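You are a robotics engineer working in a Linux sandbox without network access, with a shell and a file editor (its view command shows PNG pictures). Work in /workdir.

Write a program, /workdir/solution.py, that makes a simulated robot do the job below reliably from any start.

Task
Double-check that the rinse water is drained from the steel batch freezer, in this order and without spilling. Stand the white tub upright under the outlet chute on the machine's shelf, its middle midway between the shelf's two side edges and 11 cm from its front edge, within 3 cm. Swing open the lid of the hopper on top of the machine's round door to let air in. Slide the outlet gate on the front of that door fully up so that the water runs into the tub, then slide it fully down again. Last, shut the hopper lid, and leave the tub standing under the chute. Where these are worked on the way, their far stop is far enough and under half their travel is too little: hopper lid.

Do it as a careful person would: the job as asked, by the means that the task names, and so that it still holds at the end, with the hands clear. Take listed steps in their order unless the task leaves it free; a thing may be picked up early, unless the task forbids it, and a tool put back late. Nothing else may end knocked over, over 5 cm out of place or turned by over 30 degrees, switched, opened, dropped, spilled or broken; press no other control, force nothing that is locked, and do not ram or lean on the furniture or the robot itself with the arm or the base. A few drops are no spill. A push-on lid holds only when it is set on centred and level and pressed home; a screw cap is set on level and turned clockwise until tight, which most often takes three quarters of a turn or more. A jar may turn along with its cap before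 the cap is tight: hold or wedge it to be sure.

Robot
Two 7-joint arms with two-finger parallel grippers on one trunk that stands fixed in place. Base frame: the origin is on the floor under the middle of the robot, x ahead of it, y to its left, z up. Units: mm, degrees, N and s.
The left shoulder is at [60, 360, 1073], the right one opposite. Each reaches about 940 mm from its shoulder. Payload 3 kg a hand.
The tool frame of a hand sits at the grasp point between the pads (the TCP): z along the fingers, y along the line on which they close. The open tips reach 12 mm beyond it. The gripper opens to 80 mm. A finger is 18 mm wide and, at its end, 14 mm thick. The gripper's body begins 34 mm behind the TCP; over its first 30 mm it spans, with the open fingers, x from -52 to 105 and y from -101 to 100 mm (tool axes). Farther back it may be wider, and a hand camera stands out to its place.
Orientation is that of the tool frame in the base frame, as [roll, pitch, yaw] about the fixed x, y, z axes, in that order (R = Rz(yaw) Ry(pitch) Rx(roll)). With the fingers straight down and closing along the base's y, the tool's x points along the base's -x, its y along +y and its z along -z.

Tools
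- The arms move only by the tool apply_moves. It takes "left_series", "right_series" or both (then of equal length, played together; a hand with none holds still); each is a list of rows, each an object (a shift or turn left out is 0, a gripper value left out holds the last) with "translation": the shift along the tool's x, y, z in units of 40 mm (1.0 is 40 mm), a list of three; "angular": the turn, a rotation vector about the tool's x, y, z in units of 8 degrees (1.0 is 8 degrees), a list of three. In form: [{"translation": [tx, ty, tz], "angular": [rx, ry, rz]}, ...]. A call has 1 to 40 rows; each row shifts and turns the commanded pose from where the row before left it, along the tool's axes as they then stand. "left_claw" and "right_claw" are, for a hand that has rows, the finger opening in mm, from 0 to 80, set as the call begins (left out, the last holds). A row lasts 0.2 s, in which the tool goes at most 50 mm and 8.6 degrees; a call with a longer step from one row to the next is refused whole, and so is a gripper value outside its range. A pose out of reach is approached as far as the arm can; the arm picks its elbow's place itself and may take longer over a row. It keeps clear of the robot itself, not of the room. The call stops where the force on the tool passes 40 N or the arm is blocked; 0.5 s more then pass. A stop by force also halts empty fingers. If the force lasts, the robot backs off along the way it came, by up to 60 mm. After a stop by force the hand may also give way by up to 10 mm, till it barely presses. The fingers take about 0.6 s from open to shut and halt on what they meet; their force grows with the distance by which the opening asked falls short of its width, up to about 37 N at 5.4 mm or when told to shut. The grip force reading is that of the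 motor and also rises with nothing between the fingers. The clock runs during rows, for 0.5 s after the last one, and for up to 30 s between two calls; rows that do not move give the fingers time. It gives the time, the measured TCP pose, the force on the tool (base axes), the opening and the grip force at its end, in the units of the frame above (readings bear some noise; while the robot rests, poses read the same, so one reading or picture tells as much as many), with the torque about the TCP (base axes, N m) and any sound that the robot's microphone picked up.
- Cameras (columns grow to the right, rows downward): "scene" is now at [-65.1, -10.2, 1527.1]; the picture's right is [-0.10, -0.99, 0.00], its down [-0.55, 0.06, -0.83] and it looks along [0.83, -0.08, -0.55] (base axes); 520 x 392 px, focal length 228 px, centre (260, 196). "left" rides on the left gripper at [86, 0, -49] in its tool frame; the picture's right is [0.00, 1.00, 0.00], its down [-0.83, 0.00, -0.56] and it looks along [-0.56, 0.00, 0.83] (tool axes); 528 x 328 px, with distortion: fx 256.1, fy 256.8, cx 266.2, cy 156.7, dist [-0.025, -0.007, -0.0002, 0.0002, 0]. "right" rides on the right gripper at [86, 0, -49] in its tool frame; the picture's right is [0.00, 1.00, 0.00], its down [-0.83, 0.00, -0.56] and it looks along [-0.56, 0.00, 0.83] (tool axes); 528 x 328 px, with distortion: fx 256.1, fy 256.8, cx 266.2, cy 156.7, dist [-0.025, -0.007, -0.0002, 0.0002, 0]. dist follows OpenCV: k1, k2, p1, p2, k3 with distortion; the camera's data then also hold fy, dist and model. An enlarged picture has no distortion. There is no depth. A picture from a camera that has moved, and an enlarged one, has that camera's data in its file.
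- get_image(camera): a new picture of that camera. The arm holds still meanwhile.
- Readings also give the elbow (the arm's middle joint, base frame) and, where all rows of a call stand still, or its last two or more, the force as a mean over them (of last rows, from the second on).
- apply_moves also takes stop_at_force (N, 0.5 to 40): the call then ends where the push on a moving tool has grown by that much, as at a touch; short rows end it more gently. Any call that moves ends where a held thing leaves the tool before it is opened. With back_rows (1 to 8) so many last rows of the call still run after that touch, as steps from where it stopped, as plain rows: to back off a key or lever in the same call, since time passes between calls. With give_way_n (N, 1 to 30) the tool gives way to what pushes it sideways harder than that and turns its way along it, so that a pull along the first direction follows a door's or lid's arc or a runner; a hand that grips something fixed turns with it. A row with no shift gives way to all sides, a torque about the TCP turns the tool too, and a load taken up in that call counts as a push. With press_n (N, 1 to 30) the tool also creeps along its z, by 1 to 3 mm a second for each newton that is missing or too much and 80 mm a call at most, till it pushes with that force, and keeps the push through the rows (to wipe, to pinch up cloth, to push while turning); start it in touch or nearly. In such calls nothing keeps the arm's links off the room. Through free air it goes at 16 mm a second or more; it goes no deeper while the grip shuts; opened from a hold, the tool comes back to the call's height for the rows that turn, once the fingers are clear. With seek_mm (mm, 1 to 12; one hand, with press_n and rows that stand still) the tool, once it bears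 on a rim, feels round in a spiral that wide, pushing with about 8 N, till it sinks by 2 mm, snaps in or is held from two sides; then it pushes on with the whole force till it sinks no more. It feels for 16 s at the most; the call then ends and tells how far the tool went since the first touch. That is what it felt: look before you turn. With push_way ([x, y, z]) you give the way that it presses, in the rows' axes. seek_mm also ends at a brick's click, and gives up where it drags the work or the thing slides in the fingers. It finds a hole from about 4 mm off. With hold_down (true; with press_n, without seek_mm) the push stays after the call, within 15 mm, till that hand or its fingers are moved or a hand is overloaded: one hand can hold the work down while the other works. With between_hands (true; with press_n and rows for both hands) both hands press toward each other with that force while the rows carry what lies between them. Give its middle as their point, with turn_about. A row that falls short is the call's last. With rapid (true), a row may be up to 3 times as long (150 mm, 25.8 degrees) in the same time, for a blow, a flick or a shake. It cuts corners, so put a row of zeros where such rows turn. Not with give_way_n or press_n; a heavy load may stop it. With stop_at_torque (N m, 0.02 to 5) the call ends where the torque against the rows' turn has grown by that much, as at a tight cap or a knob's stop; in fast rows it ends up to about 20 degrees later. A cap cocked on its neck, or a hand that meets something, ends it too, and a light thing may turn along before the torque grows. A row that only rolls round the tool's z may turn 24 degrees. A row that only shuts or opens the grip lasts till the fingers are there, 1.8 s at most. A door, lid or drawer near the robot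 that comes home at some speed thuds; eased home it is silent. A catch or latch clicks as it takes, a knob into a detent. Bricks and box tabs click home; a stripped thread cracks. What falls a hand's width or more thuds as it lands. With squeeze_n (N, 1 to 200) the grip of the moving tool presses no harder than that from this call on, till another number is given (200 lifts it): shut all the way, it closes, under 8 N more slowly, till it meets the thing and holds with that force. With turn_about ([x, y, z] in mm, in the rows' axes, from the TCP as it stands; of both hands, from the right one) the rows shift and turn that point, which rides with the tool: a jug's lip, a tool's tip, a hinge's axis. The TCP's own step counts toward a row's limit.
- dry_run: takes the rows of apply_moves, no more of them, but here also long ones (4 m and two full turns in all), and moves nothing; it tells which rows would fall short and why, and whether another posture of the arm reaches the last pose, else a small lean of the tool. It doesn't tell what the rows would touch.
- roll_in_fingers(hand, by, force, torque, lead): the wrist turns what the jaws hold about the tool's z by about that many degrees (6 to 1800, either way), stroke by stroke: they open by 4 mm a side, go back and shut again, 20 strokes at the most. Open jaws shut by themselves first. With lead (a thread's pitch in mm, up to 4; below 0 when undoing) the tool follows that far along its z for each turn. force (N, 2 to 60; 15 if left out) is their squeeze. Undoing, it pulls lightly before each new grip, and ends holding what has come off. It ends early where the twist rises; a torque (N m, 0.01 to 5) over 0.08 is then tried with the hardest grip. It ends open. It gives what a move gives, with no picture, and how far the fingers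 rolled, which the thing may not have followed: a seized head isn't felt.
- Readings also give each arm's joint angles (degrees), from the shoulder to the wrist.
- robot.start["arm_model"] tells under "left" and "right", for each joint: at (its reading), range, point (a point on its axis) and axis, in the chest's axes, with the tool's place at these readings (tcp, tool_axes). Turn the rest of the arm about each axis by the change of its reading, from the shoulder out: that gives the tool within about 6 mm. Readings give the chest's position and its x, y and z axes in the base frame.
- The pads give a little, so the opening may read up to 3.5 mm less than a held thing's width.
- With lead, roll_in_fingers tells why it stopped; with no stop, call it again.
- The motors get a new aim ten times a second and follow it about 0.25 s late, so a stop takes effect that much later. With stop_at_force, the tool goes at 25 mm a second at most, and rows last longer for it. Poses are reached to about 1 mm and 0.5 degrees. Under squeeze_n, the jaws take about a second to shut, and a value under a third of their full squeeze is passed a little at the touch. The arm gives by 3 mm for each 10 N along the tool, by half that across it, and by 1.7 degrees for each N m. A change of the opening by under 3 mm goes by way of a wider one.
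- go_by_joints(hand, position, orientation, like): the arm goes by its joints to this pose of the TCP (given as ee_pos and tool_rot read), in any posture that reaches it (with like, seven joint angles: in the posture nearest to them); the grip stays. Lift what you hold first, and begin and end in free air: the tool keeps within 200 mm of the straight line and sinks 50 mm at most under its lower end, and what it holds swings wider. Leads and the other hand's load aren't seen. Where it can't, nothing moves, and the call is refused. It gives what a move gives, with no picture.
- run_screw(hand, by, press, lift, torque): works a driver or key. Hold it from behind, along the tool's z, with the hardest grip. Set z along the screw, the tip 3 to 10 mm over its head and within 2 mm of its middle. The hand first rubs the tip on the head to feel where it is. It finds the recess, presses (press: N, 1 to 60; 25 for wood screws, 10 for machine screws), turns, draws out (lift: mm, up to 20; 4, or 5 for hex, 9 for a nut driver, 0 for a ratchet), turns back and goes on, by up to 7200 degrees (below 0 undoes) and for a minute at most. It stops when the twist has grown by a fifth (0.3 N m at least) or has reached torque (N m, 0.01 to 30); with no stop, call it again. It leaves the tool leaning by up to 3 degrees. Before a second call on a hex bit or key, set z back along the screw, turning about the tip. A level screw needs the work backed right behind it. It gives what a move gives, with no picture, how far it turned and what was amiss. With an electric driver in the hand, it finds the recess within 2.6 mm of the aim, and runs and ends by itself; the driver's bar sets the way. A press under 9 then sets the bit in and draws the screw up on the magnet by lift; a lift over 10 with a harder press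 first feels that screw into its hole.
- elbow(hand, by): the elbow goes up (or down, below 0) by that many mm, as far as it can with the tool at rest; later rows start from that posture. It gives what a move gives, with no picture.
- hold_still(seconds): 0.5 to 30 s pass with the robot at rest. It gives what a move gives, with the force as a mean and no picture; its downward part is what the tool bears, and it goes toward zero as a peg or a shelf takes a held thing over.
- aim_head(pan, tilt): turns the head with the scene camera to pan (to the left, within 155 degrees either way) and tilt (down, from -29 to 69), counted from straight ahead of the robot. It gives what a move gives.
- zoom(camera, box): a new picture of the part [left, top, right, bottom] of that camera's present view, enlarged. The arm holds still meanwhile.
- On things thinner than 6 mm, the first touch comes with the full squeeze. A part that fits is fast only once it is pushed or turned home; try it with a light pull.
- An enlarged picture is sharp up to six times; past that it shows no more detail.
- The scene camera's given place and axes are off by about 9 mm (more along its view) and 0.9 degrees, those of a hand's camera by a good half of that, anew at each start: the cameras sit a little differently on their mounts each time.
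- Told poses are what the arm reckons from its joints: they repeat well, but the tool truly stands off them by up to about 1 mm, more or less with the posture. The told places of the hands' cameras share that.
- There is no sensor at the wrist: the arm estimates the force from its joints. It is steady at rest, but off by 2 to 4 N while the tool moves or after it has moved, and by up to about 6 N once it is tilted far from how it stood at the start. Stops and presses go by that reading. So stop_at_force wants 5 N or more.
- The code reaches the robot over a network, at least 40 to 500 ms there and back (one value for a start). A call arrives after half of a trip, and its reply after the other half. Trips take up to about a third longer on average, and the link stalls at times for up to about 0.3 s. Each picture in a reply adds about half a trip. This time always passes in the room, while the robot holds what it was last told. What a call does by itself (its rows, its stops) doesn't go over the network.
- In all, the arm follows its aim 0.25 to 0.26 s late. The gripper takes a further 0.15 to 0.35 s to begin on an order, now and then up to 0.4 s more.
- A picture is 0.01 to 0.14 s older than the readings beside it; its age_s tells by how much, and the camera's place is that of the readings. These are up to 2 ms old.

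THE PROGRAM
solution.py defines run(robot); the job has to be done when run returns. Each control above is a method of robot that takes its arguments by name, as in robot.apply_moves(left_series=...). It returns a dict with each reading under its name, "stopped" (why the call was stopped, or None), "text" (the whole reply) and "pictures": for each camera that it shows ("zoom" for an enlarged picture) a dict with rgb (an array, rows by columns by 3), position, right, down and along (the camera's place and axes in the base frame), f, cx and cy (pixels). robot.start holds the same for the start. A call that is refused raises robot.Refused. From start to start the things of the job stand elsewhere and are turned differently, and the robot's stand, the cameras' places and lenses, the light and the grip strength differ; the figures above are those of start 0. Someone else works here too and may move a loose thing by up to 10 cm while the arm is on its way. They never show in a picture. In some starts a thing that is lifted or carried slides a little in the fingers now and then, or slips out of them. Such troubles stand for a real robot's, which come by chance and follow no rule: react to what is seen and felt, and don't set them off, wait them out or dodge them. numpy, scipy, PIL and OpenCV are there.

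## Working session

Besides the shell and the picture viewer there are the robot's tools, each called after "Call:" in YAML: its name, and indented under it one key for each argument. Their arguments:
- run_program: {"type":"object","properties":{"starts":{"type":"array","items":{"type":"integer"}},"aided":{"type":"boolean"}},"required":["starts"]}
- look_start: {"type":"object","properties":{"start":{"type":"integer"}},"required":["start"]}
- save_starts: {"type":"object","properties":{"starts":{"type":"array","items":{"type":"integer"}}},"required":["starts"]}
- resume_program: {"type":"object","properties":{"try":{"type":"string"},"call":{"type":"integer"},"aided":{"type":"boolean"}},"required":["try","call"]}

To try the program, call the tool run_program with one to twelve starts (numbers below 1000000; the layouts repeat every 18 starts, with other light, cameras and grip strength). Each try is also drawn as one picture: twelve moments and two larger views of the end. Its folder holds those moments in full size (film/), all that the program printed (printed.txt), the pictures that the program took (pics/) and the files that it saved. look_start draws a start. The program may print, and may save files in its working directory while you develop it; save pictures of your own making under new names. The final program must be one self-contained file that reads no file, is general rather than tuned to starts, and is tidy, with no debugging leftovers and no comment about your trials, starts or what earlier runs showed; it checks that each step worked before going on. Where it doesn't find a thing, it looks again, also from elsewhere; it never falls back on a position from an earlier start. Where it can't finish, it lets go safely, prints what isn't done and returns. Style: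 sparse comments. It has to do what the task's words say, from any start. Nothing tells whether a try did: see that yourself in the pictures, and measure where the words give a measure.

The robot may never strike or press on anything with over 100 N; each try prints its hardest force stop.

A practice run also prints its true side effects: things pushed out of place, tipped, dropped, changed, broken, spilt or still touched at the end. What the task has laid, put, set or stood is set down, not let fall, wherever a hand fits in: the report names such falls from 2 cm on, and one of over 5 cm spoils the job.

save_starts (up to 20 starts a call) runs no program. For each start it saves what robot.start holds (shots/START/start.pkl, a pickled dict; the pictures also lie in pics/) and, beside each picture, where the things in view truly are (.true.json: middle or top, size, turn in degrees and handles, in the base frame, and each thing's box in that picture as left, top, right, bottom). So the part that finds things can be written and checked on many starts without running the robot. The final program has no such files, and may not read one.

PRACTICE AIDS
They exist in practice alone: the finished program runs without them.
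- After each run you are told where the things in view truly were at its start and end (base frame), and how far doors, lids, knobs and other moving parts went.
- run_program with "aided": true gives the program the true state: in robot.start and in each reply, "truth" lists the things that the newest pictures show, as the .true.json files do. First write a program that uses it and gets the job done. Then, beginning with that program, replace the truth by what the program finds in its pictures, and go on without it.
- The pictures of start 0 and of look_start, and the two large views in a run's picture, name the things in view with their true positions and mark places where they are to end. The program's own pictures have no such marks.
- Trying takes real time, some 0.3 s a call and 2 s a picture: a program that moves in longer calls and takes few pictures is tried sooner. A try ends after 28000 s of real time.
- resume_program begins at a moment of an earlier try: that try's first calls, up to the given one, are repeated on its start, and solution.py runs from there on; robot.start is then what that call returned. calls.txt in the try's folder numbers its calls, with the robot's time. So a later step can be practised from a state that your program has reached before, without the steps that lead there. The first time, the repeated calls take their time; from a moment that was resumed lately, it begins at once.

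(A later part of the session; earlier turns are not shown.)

```bash
cd /workdir && wc -l solution.py && cat solution.py
```

```text
747 solution.py
"""Drain the batch freezer's rinse water into the white tub.

Places are in the machine's frame unless named otherwise (mm, degrees): the origin is on top of
the shelf, x points to the right as one faces the machine, y into the machine, z up.
"""
from contextlib import suppress

import cv2
import numpy as np
from scipy.ndimage import gaussian_filter1d, map_coordinates
from scipy.optimize import least_squares
from scipy.spatial.transform import Rotation

SHELF_HEIGHT = 530.0
SHELF_FRONT = -160.0
GOAL = np.array([0.0, SHELF_FRONT + 110.0])
TUB_TOLERANCE = 22.0
FREE_AIR = -150.0

FACE, PANEL = 184.8, 181.9
# Labels on the front: colour, y, (left, right, bottom, top), the sides with a clean edge.
LABELS = [
    ("blue", FACE, (-174.0, 214.5, 787.9, 829.8), "rbt"),
    ("blue", PANEL, (-234.5, -181.7, 739.1, 824.4), "lrbt"),
    ("red", FACE, (-308.2, -177.5, 336.0, 444.7), "lrbt"),
    ("white", PANEL, (-239.6, -176.5, 733.9, 830.7), "lrbt"),
    ("white", FACE, (-284.9, -207.6, 585.0, 640.9), "lrt"),
    ("white", FACE, (-296.0, -197.5, 447.0, 585.0), "lr"),
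]

TUB_HEIGHT, TUB_RIM, TUB_TOP, TUB_FOOT = 215.0, 111.0, 107.2, 96.0
OVER_RIM = 45.0
HOOK_FREE, HOOK_BEARING = 80.0, 87.0
CLEAR_OF_CHUTE = -30.0
HINGE = np.array([0.0, 143.0, 810.0])
LID_STOP, LID_STAYS_OPEN = 102.0, 85.0
LID_MIDDLE, LID_HALF = 68.0, 62.0
TAB_RADIUS, TAB_END, TAB_WIDTH = 145.0, 153.0, 32.0
LOOP_MIDDLE = np.array([0.0, -1.0, 700.0])
LOOP_HALF = np.array([60.0, 25.0])
BAR = 9.0
GATE_TRAVEL = 62.0


class Trouble(Exception):
    pass


def turn(axis, degrees):
    return Rotation.from_euler(axis, degrees, degrees=True).as_matrix()


def pose(rotation, position):
    result = np.eye(4)
    result[:3, :3], result[:3, 3] = rotation, position
    return result


def apply(frame, points):
    return np.asarray(points, float) @ frame[:3, :3].T + frame[:3, 3]


def machine_frame(place):
    return pose(turn("z", place[3]), place[:3])


def small_motion(values):
    return pose(Rotation.from_rotvec(values[3:], degrees=True).as_matrix(), values[:3])


class Picture:
    def __init__(self, camera, data):
        self.camera = camera
        axes = np.column_stack([data["right"], data["down"], data["along"]])
        self.told = pose(Rotation.from_matrix(axes).as_matrix(), data["position"])
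        self.focal = np.array([data["f"], data.get("fy", data["f"])])
        self.centre = np.array([data["cx"], data["cy"]]) - 0.5
        self.distortion = np.asarray(data.get("dist", np.zeros(5)), float)
        self.fingers = np.inf if camera == "scene" else 0.3
        rgb = cv2.GaussianBlur(np.asarray(data["rgb"], np.float32), (0, 0), 0.6)
        self.size = np.array(rgb.shape[1::-1])
        light = rgb.mean(axis=2)
        cast = np.median(rgb[light > 25] / light[light > 25][:, None], axis=0)
        red, green, blue = np.moveaxis(rgb / cast, 2, 0)
        self.layers = {"white": light, "red": red - (green + blue) / 2,
                       "blue": blue - (red + green) / 2}
        self.edges = None

    def project(self, local):
        """Pixels of points in the camera's axes, and which of them are in view."""
        flat = np.clip(local[..., :2] / np.maximum(local[..., 2:], 1.0), -1.6, 1.6)
        r2 = (flat ** 2).sum(axis=-1, keepdims=True)
        k1, k2, p1, p2 = self.distortion[:4]
        skew = np.array([p2, p1])
        flat = flat * (1 + k1 * r2 + k2 * r2 ** 2 + 2 * (flat @ skew)[..., None]) + skew * r2
        pixels = flat * self.focal + self.centre
        inside = ((pixels > 3) & (pixels < self.size - 4)).all(axis=-1)
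        hidden = (flat[..., 1] > self.fingers) & (np.abs(flat[..., 0]) > 0.25)
        return pixels, inside & ~hidden & (local[..., 2] > 1)

    def read(self, layer, pixels):
        return map_coordinates(self.layers[layer], [pixels[..., 1], pixels[..., 0]],
                               order=1, mode="nearest")


def label_edges():
    """Points along the labels' edges, the directions into the labels, and their colours."""
    points, inward, colours = [], [], []
    for colour, y, (left, right, bottom, top), sides in LABELS:
        edges = {"l": ((left, bottom), (left, top), (1, 0, 0)),
                 "r": ((right, bottom), (right, top), (-1, 0, 0)),
                 "b": ((left, bottom), (right, bottom), (0, 0, 1)),
                 "t": ((left, top), (right, top), (0, 0, -1))}
        for first, last, direction in (edges[side] for side in sides):
            count = int(np.hypot(*np.subtract(last, first)) / 8)
            for x, z in np.linspace(first, last, count + 2)[1:-1]:
                points.append((x, y, z))
                inward.append(direction)
                colours.append(colour)
    return np.array(points), np.array(inward, float), np.array(colours)


def label_match(picture, camera, places):
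    """How well the coloured labels show for each machine place: 1 for each that fits fully."""
    angle = np.radians(places[:, 3:])
    to_camera = np.linalg.inv(camera)
    total = np.zeros(len(places))
    for colour, y, (left, right, bottom, top), _ in LABELS[:3]:
        xs = np.linspace(left + 12, right - 12, int((right - left) / 35) + 1)
        zs = np.linspace(bottom + 8, top - 8, 3)
        inside = [(x, z) for x in xs for z in zs]
        around = [(x, z) for x in xs for z in (bottom - 16, top + 16)]
        around += [(x, z) for x in (left - 16, right + 16) for z in zs]
        for points, sign in ((inside, 1), (around, -1)):
            x, z = np.transpose(points)
            offsets = np.stack([x * np.cos(angle) - y * np.sin(angle),
                                x * np.sin(angle) + y * np.cos(angle), z + 0 * angle], axis=-1)
            pixels, seen = picture.project(apply(to_camera, places[:, None, :3] + offsets))
            tint = picture.read(colour, pixels) / (picture.read("white", pixels) + 20)
            full = 0.2 if colour == "blue" else 0.5
            total += sign * (np.clip(tint / full - 0.3, 0, 1) * seen).mean(axis=1)
    return total


def grid(*axes):
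    return np.stack(np.meshgrid(*axes, indexing="ij"), axis=-1).reshape(-1, len(axes))


class Sight:
    """The machine's place in the base frame and the cameras' true mounts, and what follows."""

    def __init__(self):
        self.place = None
        self.mounts = {}
        self.spread = np.inf

    @property
    def frame(self):
        return machine_frame(self.place)

    def camera(self, picture):
        return picture.told @ small_motion(self.mounts.get(picture.camera, np.zeros(6)))

    def viewpoint(self, picture):
        return np.linalg.inv(self.frame) @ self.camera(picture)

    def project(self, picture, points):
        return picture.project(apply(np.linalg.inv(self.viewpoint(picture)), points))

    def search(self, picture):
        """Find the machine roughly, wherever it stands before the robot."""
        places = grid(np.arange(350, 1050, 20.0), np.arange(-560, 561, 20.0), [SHELF_HEIGHT],
                      np.arange(-170, -9, 8.0))
        scores = np.concatenate([label_match(picture, self.camera(picture), part)
                                 for part in np.array_split(places, 12)])
        match, place = max((self.search_near(picture, places[i]) for i in np.argsort(-scores)[:6]),
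                           key=lambda found: found[0])
        if match > 1.1:
            self.place = place
        return match > 1.1

    def search_near(self, picture, place):
        steps = np.arange(-32, 33, 8.0)
        for _ in range(3):
            places = grid(place[0] + steps, place[1] + steps, SHELF_HEIGHT + np.arange(-12, 13, 6),
                          place[3] + np.arange(-6, 7, 2.0))
            scores = label_match(picture, self.camera(picture), places)
            place = places[scores.argmax()]
        return scores.max(), place

    def find_edges(self, picture, reach):
        """The labels' edges within `reach` mm of where they are expected."""
        points, inward, colours = label_edges()
        pixels, seen = self.project(picture, points)
        along = self.project(picture, points + np.cross(inward, [0, 1, 0]))[0] - pixels
        normals = along[:, ::-1] * [1, -1] / (np.linalg.norm(along, axis=1, keepdims=True) + 1e-9)
        scale = ((self.project(picture, points + inward)[0] - pixels) * normals).sum(axis=1)
        normals *= np.sign(scale)[:, None]
        window = np.clip(reach * np.abs(scale), 1.5, 20)
        steps = np.arange(-23, 23.1, 0.25)
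        lines = pixels[:, None] + steps[:, None] * normals[:, None]
        profiles = np.zeros(lines.shape[:2])
        for colour in picture.layers:
            profiles[colours == colour] = picture.read(colour, lines[colours == colour])
        slopes = 4 * gaussian_filter1d(profiles, 2, axis=1, order=1)
        best = np.where(np.abs(steps) <= window[:, None], slopes, -np.inf).argmax(axis=1)
        before, peak, after = (slopes[np.arange(len(best)), best + k] for k in (-1, 0, 1))
        shift = steps[best] + 0.125 * (before - after) / np.minimum(before - 2 * peak + after, -1e-6)
        clear = seen & (peak > np.maximum(before, after))
        clear &= np.where(colours == "white", (peak > 8) & (reach < 7), peak > 3)
        return points[clear], (pixels + shift[:, None] * normals)[clear], normals[clear]

    def fit(self, pictures):
        """Fit the machine's place and the cameras' mounts to the labels in all the pictures."""
        cameras = sorted({picture.camera for picture in pictures})
        mount_doubt = np.array([3.0, 3.0, 5.0, 0.4, 0.4, 0.4])
        arm_doubt = np.array([0.5, 0.5, 0.5, 0.06, 0.06, 0.06])
        doubt = np.array([mount_doubt * (1.7 if name == "scene" else 1) for name in cameras]
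                         + [arm_doubt] * len(pictures))
        values = np.concatenate([self.place] + [self.mounts.get(name, np.zeros(6)) for name in cameras]
                                + [np.zeros(6)] * len(pictures))

        def misfit(values):
            frame, errors = machine_frame(values), values[4:].reshape(-1, 6)
            misses = []
            for picture, own in zip(pictures, errors[len(cameras):]):
                points, pixels, normals = picture.edges
                camera = picture.told @ small_motion(errors[cameras.index(picture.camera)] + own)
                expected = picture.project(apply(np.linalg.inv(camera) @ frame, points))[0]
                misses.append(((expected - pixels) * normals).sum(axis=1))
            misses = np.concatenate(misses)
            robust = np.sign(misses) * np.sqrt(np.log1p((misses / 0.6) ** 2))
            return np.concatenate([robust, (errors / doubt).ravel(), [(values[2] - SHELF_HEIGHT) / 3]])

        fresh = [picture for picture in pictures if picture.edges is None]
        for reach in (20, 12, 6, 3, 3):
            for picture in fresh if reach > 3 else pictures:
                picture.edges = self.find_edges(picture, reach)
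            solution = least_squares(misfit, values, max_nfev=15)
            values = solution.x
            self.place = values[:4]
            self.mounts.update(zip(cameras, values[4:].reshape(-1, 6)))
        count = sum(len(picture.edges[0]) for picture in pictures)
        fitting = (np.abs(solution.fun[:count]) < 1).sum()
        covariance = np.linalg.inv(solution.jac.T @ solution.jac + 1e-9 * np.eye(len(values)))
        self.spread = np.sqrt(np.diag(covariance)[:3].max())
        return fitting > 60 * len(pictures) and fitting > 0.7 * count

    def tub_match(self, picture, centres, margin):
        """For each centre, how much brighter it is just inside a tub's outline than just outside."""
        eye = self.viewpoint(picture)[:3, 3]
        inner, inner_seen = self.project(picture, tub_outline(centres, eye, -margin))
        outer, outer_seen = self.project(picture, tub_outline(centres, eye, margin))
        inner, outer = picture.read("white", inner), picture.read("white", outer)
        return np.clip((inner - outer) / (0.3 * inner + 10), -0.5, 1), inner_seen & outer_seen

    def find_tub(self, picture, near=(0.0, 0.0), reach=190):
        """The middle of the tub as it stands on the shelf, or None."""
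        centre = np.asarray(near, float)
        for step in (8, 3, 1):
            offsets = np.arange(-reach, reach + 1, step)
            centres = centre + grid(offsets, offsets)
            contrast, seen = self.tub_match(picture, centres, step + 0.5)
            centre = centres[(contrast * seen).sum(axis=1).argmax()]
            reach = 2 * step
        return centre if self.tub_is_at(picture, centre) else None

    def tub_is_at(self, picture, centre):
        contrast, seen = self.tub_match(picture, centre[None], 4)
        return seen.sum() > 15 and (contrast[seen] > 0.25).mean() > 0.6

    def lid_angle(self, picture):
        """How far the lid stands open; 0 where no raised lid shows, as it then lies shut."""
        angles = np.arange(60, LID_STOP + 1, 1.5)
        scores = []
        for angle in angles:
            rings = np.array([lid_outline(angle, grow) for grow in (-7.5, -2.5, 2.5)])
            light = picture.read("white", self.project(picture, rings)[0])
            within, across = np.minimum(np.abs(np.diff(light, axis=0)) / (0.2 * light[1] + 5), 1)
            scores.append((across - within).mean())
        return angles[np.argmax(scores)] if max(scores) > 0.4 else 0.0

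    def gate_height(self, picture):
        """How far the gate stands up, from the glint along the two level bars of its loop."""
        heights = np.arange(-6, GATE_TRAVEL + 7, 1.0)
        offsets = grid(heights, [-LOOP_HALF[1], LOOP_HALF[1]], [-1, 2.5, 6], np.arange(-44, 45, 2.0))
        points = LOOP_MIDDLE + np.column_stack([offsets[:, 3], 0 * offsets[:, 0],
                                                offsets[:, :3].sum(axis=1)])
        light = picture.read("white", self.project(picture, points)[0]).reshape(len(heights), 2, 3, -1)
        glint = (light[:, :, 1] - light[:, :, ::2].max(axis=2)) / (light.mean(axis=2) + 10)
        scores = np.median(glint, axis=2).min(axis=1)
        return heights[scores.argmax()] if scores.max() > 0.05 else None


def lid_outline(angle, grow):
    """Points round the raised lid and its tab, grown by so many mm."""
    bearing = np.radians(np.arange(-50, 72, 6.0))
    cos, sin = np.cos(bearing), np.sin(bearing)
    radius = grow + LID_HALF / (cos ** 3 + np.abs(sin) ** 3) ** (1 / 3)
    half = [*zip(radius * cos, LID_MIDDLE + radius * sin)]
    half += [(TAB_WIDTH / 2 + grow, out) for out in np.arange(TAB_END - 16, TAB_END - 3, 4)]
    half += [(x, TAB_END + grow) for x in (2, 6, 10)]
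    flat = np.array([(side * x, -out, 0) for x, out in half for side in (-1, 1)])
    return HINGE + flat @ turn("x", -angle).T


def tub_outline(centres, eye, grow):
    """Points round the silhouettes of tubs, grown by so many mm: foot, both flanks, far rim."""
    taper = (TUB_TOP - TUB_FOOT) / TUB_HEIGHT
    away = eye[:2] - centres
    distance = np.linalg.norm(away, axis=1, keepdims=True) + 1e-6
< truncated lines 314-410 >
...alg.norm(swing(np.eye(4), miss)) < 2

    def travel(self, *targets, **options):
        """Go through free air, making up for what a move falls short by."""
        for target in targets:
            for _ in range(2):
                self.move(target, **options)
                if self.reply["stopped"]:
                    raise Trouble(f"the {self.side} arm met something ({self.reply['stopped']})")
                if not self.is_at(target):
                    self.reply = self.robot.hold_still(seconds=1)
                if self.is_at(target):
                    break
                self.commanded = self.measured()

    def set_claw(self, width, **options):
        self.follow([self.aim] * 5, claw=width, **options)
        return self.reading("width")

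    def look(self):
        self.robot.hold_still(seconds=0.5)
        return Picture(self.side, self.robot.get_image(camera=self.side)["pictures"][self.side])

    def looking(self, eye, target, roll):
        """The hand's pose that puts its camera at `eye`, looking at `target`."""
        along = np.subtract(target, eye) / np.linalg.norm(np.subtract(target, eye))
        right = np.cross((0, 0, 1), along) / np.linalg.norm(along[:2])
        axes = np.column_stack([right, np.cross(along, right), along]) @ turn("z", roll)
        return pose(axes, eye) @ np.linalg.inv(self.lens)

    def way_home(self):
        """A pose well before the machine's face, then the pose in which the hand began."""
        home = np.linalg.inv(self.sight.frame) @ self.home
        return shifted(home, [0, min(0, FREE_AIR - home[1, 3]), 0]), home


# Where the hand's camera looks at the labels from: eye, target, roll.
SURVEY = [((140, -230, 860), (-40, 183, 700), -45), ((-60, -200, 920), (-80, 183, 700), 0),
          ((-260, -180, 760), (-60, 183, 700), 45), ((-80, -230, 600), (-100, 183, 620), 0)]
BEFORE_LID = facing([0, -150, 880], 30)
BEFORE_GATE = facing([0, -130, 760], 25)
MIDWAY = facing([-60, -200, 600], 60)
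BEFORE_TUB = facing([-60, -170, 335], 70)


def tab_pose(angle, yaw):
    """The pose that pinches the side edges of the lid's tab."""
    tab = HINGE + turn("x", -angle) @ [0, -TAB_RADIUS, 0]
    return behind(facing(tab, 35 * max(0, 1 - angle / 100), yaw=yaw), 4)


def hook_pose(centre, radius, pitch):
    """The pose with the shut fingers inside the tub's front rim."""
    return facing([centre[0], centre[1] - radius, TUB_HEIGHT - 12], pitch)


def rim_pose(centre):
    """The pose that pinches the tub's left rim."""
    return facing([centre[0] - TUB_TOP, centre[1], TUB_HEIGHT - 12], 69, lean=-5)


class Job:
    def __init__(self, robot):
        self.robot = robot
        self.sight = Sight()
        self.hands = [Hand(robot, self.sight, side) for side in ("left", "right")]
        self.hand = self.busy = self.scene = self.lid_plan = None
        self.drained = False

    def bring(self, hand):
        """Have this hand before the machine and the other one out of its way."""
        if self.busy is not hand:
            self.park()
            self.busy = hand
            hand.travel(hand.way_home()[0])
        return hand

    def park(self):
        if self.busy:
            self.busy.travel(*self.busy.way_home())
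            self.busy = None

    def let_go(self):
        hand = self.busy
        if hand:
            hand.set_claw(min(80, hand.reading("width") + 20))
            hand.travel(behind(hand.aim, 50), step=5, stop_at_force=15)
            hand.travel(shifted(hand.aim, [0, min(0, FREE_AIR - hand.position[1]), 0]), stop_at_force=15)

    def look_from_head(self, pan, tilt):
        self.robot.aim_head(pan=float(pan), tilt=float(tilt))
        self.robot.hold_still(seconds=0.5)
        return Picture("scene", self.robot.get_image(camera="scene")["pictures"]["scene"])

    def zoom(self, point, half):
        middle = self.sight.project(self.scene, np.array(point, float))[0]
        box = np.r_[np.maximum(middle - half, 0), np.minimum(middle + half, self.scene.size)]
        reply = self.robot.zoom(camera="scene", box=[int(edge) for edge in box])
        return Picture("scene", reply["pictures"]["zoom"])

    def find_machine(self):
        sight = self.sight
        picture = Picture("scene", self.robot.start["pictures"]["scene"])
        pans = [0, 40, -40]
        while not sight.search(picture):
            if not pans:
                raise Trouble("the machine is not in sight")
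            picture = self.look_from_head(pans.pop(), 32)
        x, y, z = apply(sight.frame, [0, 100, 480]) - picture.told[:3, 3]
        self.scene = self.look_from_head(*np.degrees(np.arctan2([y, -z], [x, np.hypot(x, y)])))
        sight.place = sight.search_near(self.scene, sight.place)[1]
        sight.fit([self.scene])

    def measure_machine(self):
        sight = self.sight
        hand = self.hand = self.bring(min(self.hands, key=lambda hand: abs(hand.shoulder[0])))
        pictures = [self.scene]
        for shift in ([0, 0, 0], [40, -30, -40]):
            for eye, target, roll in SURVEY:
                view = hand.looking(np.add(eye, shift), target, roll)
                if hand.reaches([view]):
                    hand.travel(view, claw=80)
                    pictures.append(hand.look())
                    if len(pictures) == 2:
                        sight.place = sight.search_near(pictures[-1], sight.place)[1]
                        sight.fit(pictures)
            if sight.fit(pictures) and sight.spread < 2:
                return
        raise Trouble("the machine's labels are not seen clearly")

    def locate_tub(self):
        for shift in ([0, 0, 0], [110, 0, 30], [-70, -20, 60]):
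            self.hand.travel(shifted(BEFORE_TUB, shift), claw=80)
            centre = self.sight.find_tub(self.hand.look())
            if centre is not None:
                return centre
        raise Trouble("no upright tub is seen on the shelf")

    def reach_in(self, target, claw, centre, sure):
        """Lower the fingers to the rim if a last look shows the tub where it was."""
        hand = self.hand
        hand.travel(behind(target, OVER_RIM), claw=claw)
        there = sure or self.sight.tub_is_at(hand.look(), centre)
        return there and hand.move(target, 5, stop_at_force=7)

    def lift_out(self):
        hand = self.hand
        hand.travel(behind(hand.aim, max(0, TUB_HEIGHT + OVER_RIM - hand.position[2])), step=10)

    def pull_tub(self, centre, sure):
        """Slide the tub out from under the chute, where the hand has no room to grip it."""
        if self.reach_in(hook_pose(centre, HOOK_FREE, 65), 0, centre, sure):
            # Rising a little on the way keeps the tub from tipping forward.
            end = shifted(hook_pose([centre[0], GOAL[1]], HOOK_BEARING, 77), [0, 0, 4])
            self.hand.move(end, 3, stop_at_force=8)
            self.hand.shift([0, 8, 0], 3)
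        self.lift_out()

    def carry_tub(self, centre, sure):
        hand = self.hand
        if self.reach_in(rim_pose(centre), 80, centre, sure):
            if 0.8 < hand.set_claw(0, squeeze_n=200) < 14:
                for stage in (rim_pose(centre), rim_pose(GOAL)):
                    if not hand.move(shifted(stage, [0, 0, 12]), 5, stop_at_force=12):
                        break
                if hand.reading("width") > 0.8:
                    hand.shift([0, 0, rim_pose(GOAL)[2, 3] - hand.aim[2, 3]], 3, stop_at_force=10)
            hand.set_claw(80)
        self.lift_out()

    def place_tub(self, tolerance=12):
        self.bring(self.hand).travel(MIDWAY, claw=80)
        centre, unmoved, attempts = self.locate_tub(), False, 0
        while np.linalg.norm(centre - GOAL) > min(tolerance + attempts, TUB_TOLERANCE):
            if attempts == 12:
                raise Trouble("the tub could not be brought under the chute")
            attempt = self.pull_tub if centre[1] > CLEAR_OF_CHUTE else self.carry_tub
            attempt(centre, unmoved)
            before, centre = centre, self.locate_tub()
            unmoved = np.linalg.norm(centre - before) < 4
            attempts += 1
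        self.hand.travel(MIDWAY)

    def tub_offset(self):
        """How far from its goal the head sees the tub, or None."""
        centre = self.sight.find_tub(self.zoom([*GOAL, 120], 70), GOAL, 120)
        return None if centre is None else np.linalg.norm(centre - GOAL)

    def check_tub(self):
        offset = self.tub_offset()
        if offset is None or offset > TUB_TOLERANCE - 5:
            self.place_tub(TUB_TOLERANCE)

    def lid_angle(self):
        self.bring(self.hand).travel(BEFORE_LID, claw=80)
        return self.sight.lid_angle(self.hand.look())

    def plan_lid(self):
        """The hand and its yaw that get the lid farthest open, and how far."""
        other = next(hand for hand in self.hands if hand is not self.hand)
        for angle in np.arange(LID_STOP + 2, LID_STAYS_OPEN, -4):
            for hand, yaw in ((self.hand, 0), (self.hand, 10), (other, 12)):
                if hand is other:
                    self.park()
                yaw *= np.sign(hand.shoulder[0])
                way = [hand.way_home()[0], behind(tab_pose(0, yaw), 120)]
                if hand.reaches(way + [tab_pose(part, yaw) for part in np.linspace(0, angle, 9)]):
                    return hand, yaw, angle - 1
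        raise Trouble("the lid is out of reach")

    def swing_lid(self, start, end):
        """One attempt to swing the lid by its tab, easing it into its end."""
        hand, yaw, _ = self.lid_plan
        outside = behind(tab_pose(0, yaw), 120)
        self.bring(hand).travel(outside, behind(tab_pose(start, yaw), 60), claw=48)
        if (hand.move(tab_pose(start, yaw), 5, stop_at_force=8)
                and abs(hand.set_claw(0, squeeze_n=10) - TAB_WIDTH) < 6):
            arc = end + (start - end) * np.linspace(1, 0, 81)[1:] ** 2
            hand.follow([tab_pose(angle, yaw) for angle in arc])
        hand.set_claw(48)
        hand.travel(behind(hand.aim, 60), step=15)
        hand.travel(outside)

    def open_lid(self):
        angle = self.lid_angle()
        self.check_tub()
        self.lid_plan = self.plan_lid()
        top = self.lid_plan[2]
        for _ in range(4):
            self.swing_lid(min(angle, top), top)
            angle = self.lid_angle()
            if angle > top - 6:
                return
        if angle < LID_STAYS_OPEN:
            raise Trouble("the lid does not stay open")

    def shut_lid(self):
        top = self.lid_plan[2]
        angle = self.lid_angle() or LID_STOP
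        for _ in range(4):
            self.swing_lid(min(angle, top), -0.7)
            angle = self.lid_angle()
            if angle == 0:
                return
        raise Trouble("the lid is still open")

    def gate_height(self):
        for shift in ([0, 0, 0], [40, -20, 50], [-40, -20, -30]):
            self.bring(self.hand).travel(shifted(BEFORE_GATE, shift), claw=80)
            height = self.sight.gate_height(self.hand.look())
            if height is not None:
                return height if height > 5 else 0.0
        raise Trouble("the gate's handle is not seen")

    def slide_gate(self, way, end, rest):
        """Slide the held gate up (1) or down (-1) and ease it home; True if it met its stop."""
        hand = self.hand
        hand.shift([0, 0, way * max(0, way * (end - hand.position[2]) - 6)], 5)
        push, at_stop = 0, False
        for _ in range(25):
            if at_stop or push > 32 or hand.reading("width") < BAR / 2:
                break
            before = hand.position[2]
            hand.shift([0, 0, 2 * way], 0.7)
            push = way * (rest - hand.reading("force")[2])
            stands = way * (hand.position[2] - before) < 0.6 or push > 32
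            at_stop = stands and push > 18 and way * (end - hand.position[2]) < 5
        hand.shift([0, 0, -way * 0.3 * max(0, push - 10)], 3)
        return at_stop

    def wait_for_water(self):
        """Wait until nothing stirs any more between the chute and the tub."""
        self.robot.hold_still(seconds=10)
        calm, last = 0, None
        for _ in range(20):
            now = self.zoom([*GOAL / 2, 240], 30).layers["white"]
            if last is not None:
                change = np.abs(now - last * np.median(now / (last + 1)))
                calm = calm + 1 if (change > 20 + 6 * np.median(change)).mean() < 3e-4 else 0
            if calm == 2:
                return
            last = now
            self.robot.hold_still(seconds=3)
        print("The water did not come to rest in time.")

    def work_gate(self, height):
        """One attempt at raising the gate, draining and lowering it; True if it is felt shut."""
        hand = self.hand
        side = 1 if hand.side == "right" else -1
        bar = facing(LOOP_MIDDLE + [side * LOOP_HALF[0], 0, height], 25)
        hand.travel(BEFORE_GATE, behind(bar, 60), claw=30)
        hand.move(bar, 5, stop_at_force=8)
        rest, shut = hand.reading("force")[2], False
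        if abs(hand.set_claw(0, squeeze_n=200) - BAR) < 4:
            bottom = hand.position[2] - height
            wanted = not self.drained and (self.tub_offset() or 0) < TUB_TOLERANCE + 10
            if wanted and self.slide_gate(1, bottom + GATE_TRAVEL, rest):
                self.wait_for_water()
                self.drained = True
            shut = hand.reading("width") > BAR / 2 and self.slide_gate(-1, bottom, rest)
        hand.set_claw(30)
        hand.travel(behind(hand.aim, 60), step=15)
        return shut

    def drain(self):
        height = self.gate_height()
        for _ in range(4):
            if height == 0 and not self.drained:
                self.check_tub()
            shut = self.work_gate(height)
            height = self.gate_height()
            if self.drained and shut and height == 0:
                return
        if not self.drained or height > 0:
            raise Trouble("the gate is not shut" if height else "the gate would not go fully up")

    def finish(self):
        self.park()
        self.check_tub()
        self.park()


def run(robot):
    job = Job(robot)
    steps = [("find the machine", job.find_machine),
             ("measure its place", job.measure_machine),
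             ("stand the tub under the chute", job.place_tub),
             ("open the hopper lid", job.open_lid),
             ("slide the gate up, drain the water, slide the gate down", job.drain),
             ("shut the hopper lid", job.shut_lid),
             ("leave the tub under the chute, with the hands clear", job.finish)]
    for number, (_, step) in enumerate(steps):
        try:
            step()
        except (Trouble, robot.Refused) as cause:
            with suppress(Trouble, robot.Refused):
                job.let_go()
            print(f"Stopped: {cause}. Not done:", "; ".join(name for name, _ in steps[number:]))
            return
    print("Done: the water is drained into the tub; gate and lid are shut.")
```

```bash
cd /workdir && sed -n 310,415p solution.py
```

```text
    away = eye[:2] - centres
    distance = np.linalg.norm(away, axis=1, keepdims=True) + 1e-6
    half = np.arccos(np.minimum((TUB_FOOT + taper * eye[2]) / distance, 1))
    t = np.linspace(0.04, 0.96, 20)
    angles = np.hstack([half * (2 * t - 1), half + 0 * t, -half + 0 * t,
                        half + 2 * (np.pi - half) * t]) + np.arctan2(away[:, 1:], away[:, :1])
    flank = 0.95 * TUB_HEIGHT * t
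    heights = np.concatenate([0 * t + 4 - grow, flank, flank, 0 * t + TUB_HEIGHT + grow])
    radii = grow + np.concatenate([0 * t + TUB_FOOT, TUB_FOOT + taper * flank,
                                   TUB_FOOT + taper * flank, 0 * t + TUB_RIM])
    return np.stack([centres[:, :1] + radii * np.cos(angles),
                     centres[:, 1:] + radii * np.sin(angles), heights + 0 * angles], axis=-1)


def facing(position, pitch, lean=0.0, yaw=0.0):
    """A hand that points into the machine and down by `pitch`, with its camera beneath."""
    level = np.column_stack([(0, 0, -1), (-1, 0, 0), (0, 1, 0)])
    return pose(turn("z", yaw) @ turn("y", lean) @ turn("x", -pitch) @ level, position)


def shifted(start, shift):
    return pose(start[:3, :3], start[:3, 3] + shift)


def behind(start, distance):
    return shifted(start, -distance * start[:3, 2])


def swing(first, last):
    return Rotation.from_matrix(first[:3, :3].T @ last[:3, :3]).as_rotvec(degrees=True)


def between(first, last, step):
    angles, shift = swing(first, last), last[:3, 3] - first[:3, 3]
    count = int(max(np.linalg.norm(shift) / step, np.linalg.norm(angles) / min(7, step))) + 1
    return [shifted(first @ small_motion(np.r_[0, 0, 0, angles * share]), shift * share)
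            for share in np.arange(1, count + 1) / count]


class Hand:
    """One arm, commanded and read in the machine's frame."""

    def __init__(self, robot, sight, side):
        self.robot, self.sight, self.side = robot, sight, side
        self.reply = robot.start
        self.home = self.commanded = self.measured()
        self.lens = np.linalg.inv(self.home) @ Picture(side, robot.start["pictures"][side]).told

    def reading(self, name):
        return self.reply[f"{self.side}_{name}"]

    def measured(self):
        return pose(turn("xyz", self.reading("tool_rot")), self.reading("ee_pos"))

    @property
    def position(self):
        return apply(np.linalg.inv(self.sight.frame), self.reading("ee_pos"))

    @property
    def aim(self):
        return np.linalg.inv(self.sight.frame) @ self.commanded

    @property
    def shoulder(self):
        start = self.robot.start
        point = np.add(start["chest position"], start["arm_model"][self.side]["point"][0])
        return apply(np.linalg.inv(self.sight.frame), point)

    def rows(self, poses):
        return [{"translation": (apply(np.linalg.inv(last), this[:3, 3]) / 40).tolist(),
                 "angular": (swing(last, this) / 8).tolist()}
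                for last, this in zip([self.aim] + poses, poses)]

    def reaches(self, poses):
        reply = self.robot.dry_run(**{f"{self.side}_series": self.rows(poses)})
        return f"{self.side} hand would fall short" not in reply

    def follow(self, poses, claw=None, **options):
        """Go through the poses; False if the hand was stopped or fell short."""
        if claw is not None:
            options[f"{self.side}_claw"] = claw
        for first in range(0, len(poses), 40):
            part = poses[first:first + 40]
            self.reply = self.robot.apply_moves(**{f"{self.side}_series": self.rows(part)}, **options)
            if self.reply["stopped"] or "hand out of reach" in self.reply["text"]:
                self.commanded = self.measured()
                return False
            self.commanded = self.sight.frame @ part[-1]
        return True

    def move(self, target, step=40, **options):
        return self.follow(between(self.aim, target, step), **options)

    def shift(self, shift, step, **options):
        return self.move(shifted(self.aim, shift), step, **options)

    def is_at(self, target):
        miss = np.linalg.inv(self.sight.frame @ target) @ self.measured()
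        return np.linalg.norm(miss[:3, 3]) < 4 and np.linalg.norm(swing(np.eye(4), miss)) < 2

    def travel(self, *targets, **options):
        """Go through free air, making up for what a move falls short by."""
        for target in targets:
            for _ in range(2):
                self.move(target, **options)
                if self.reply["stopped"]:
```

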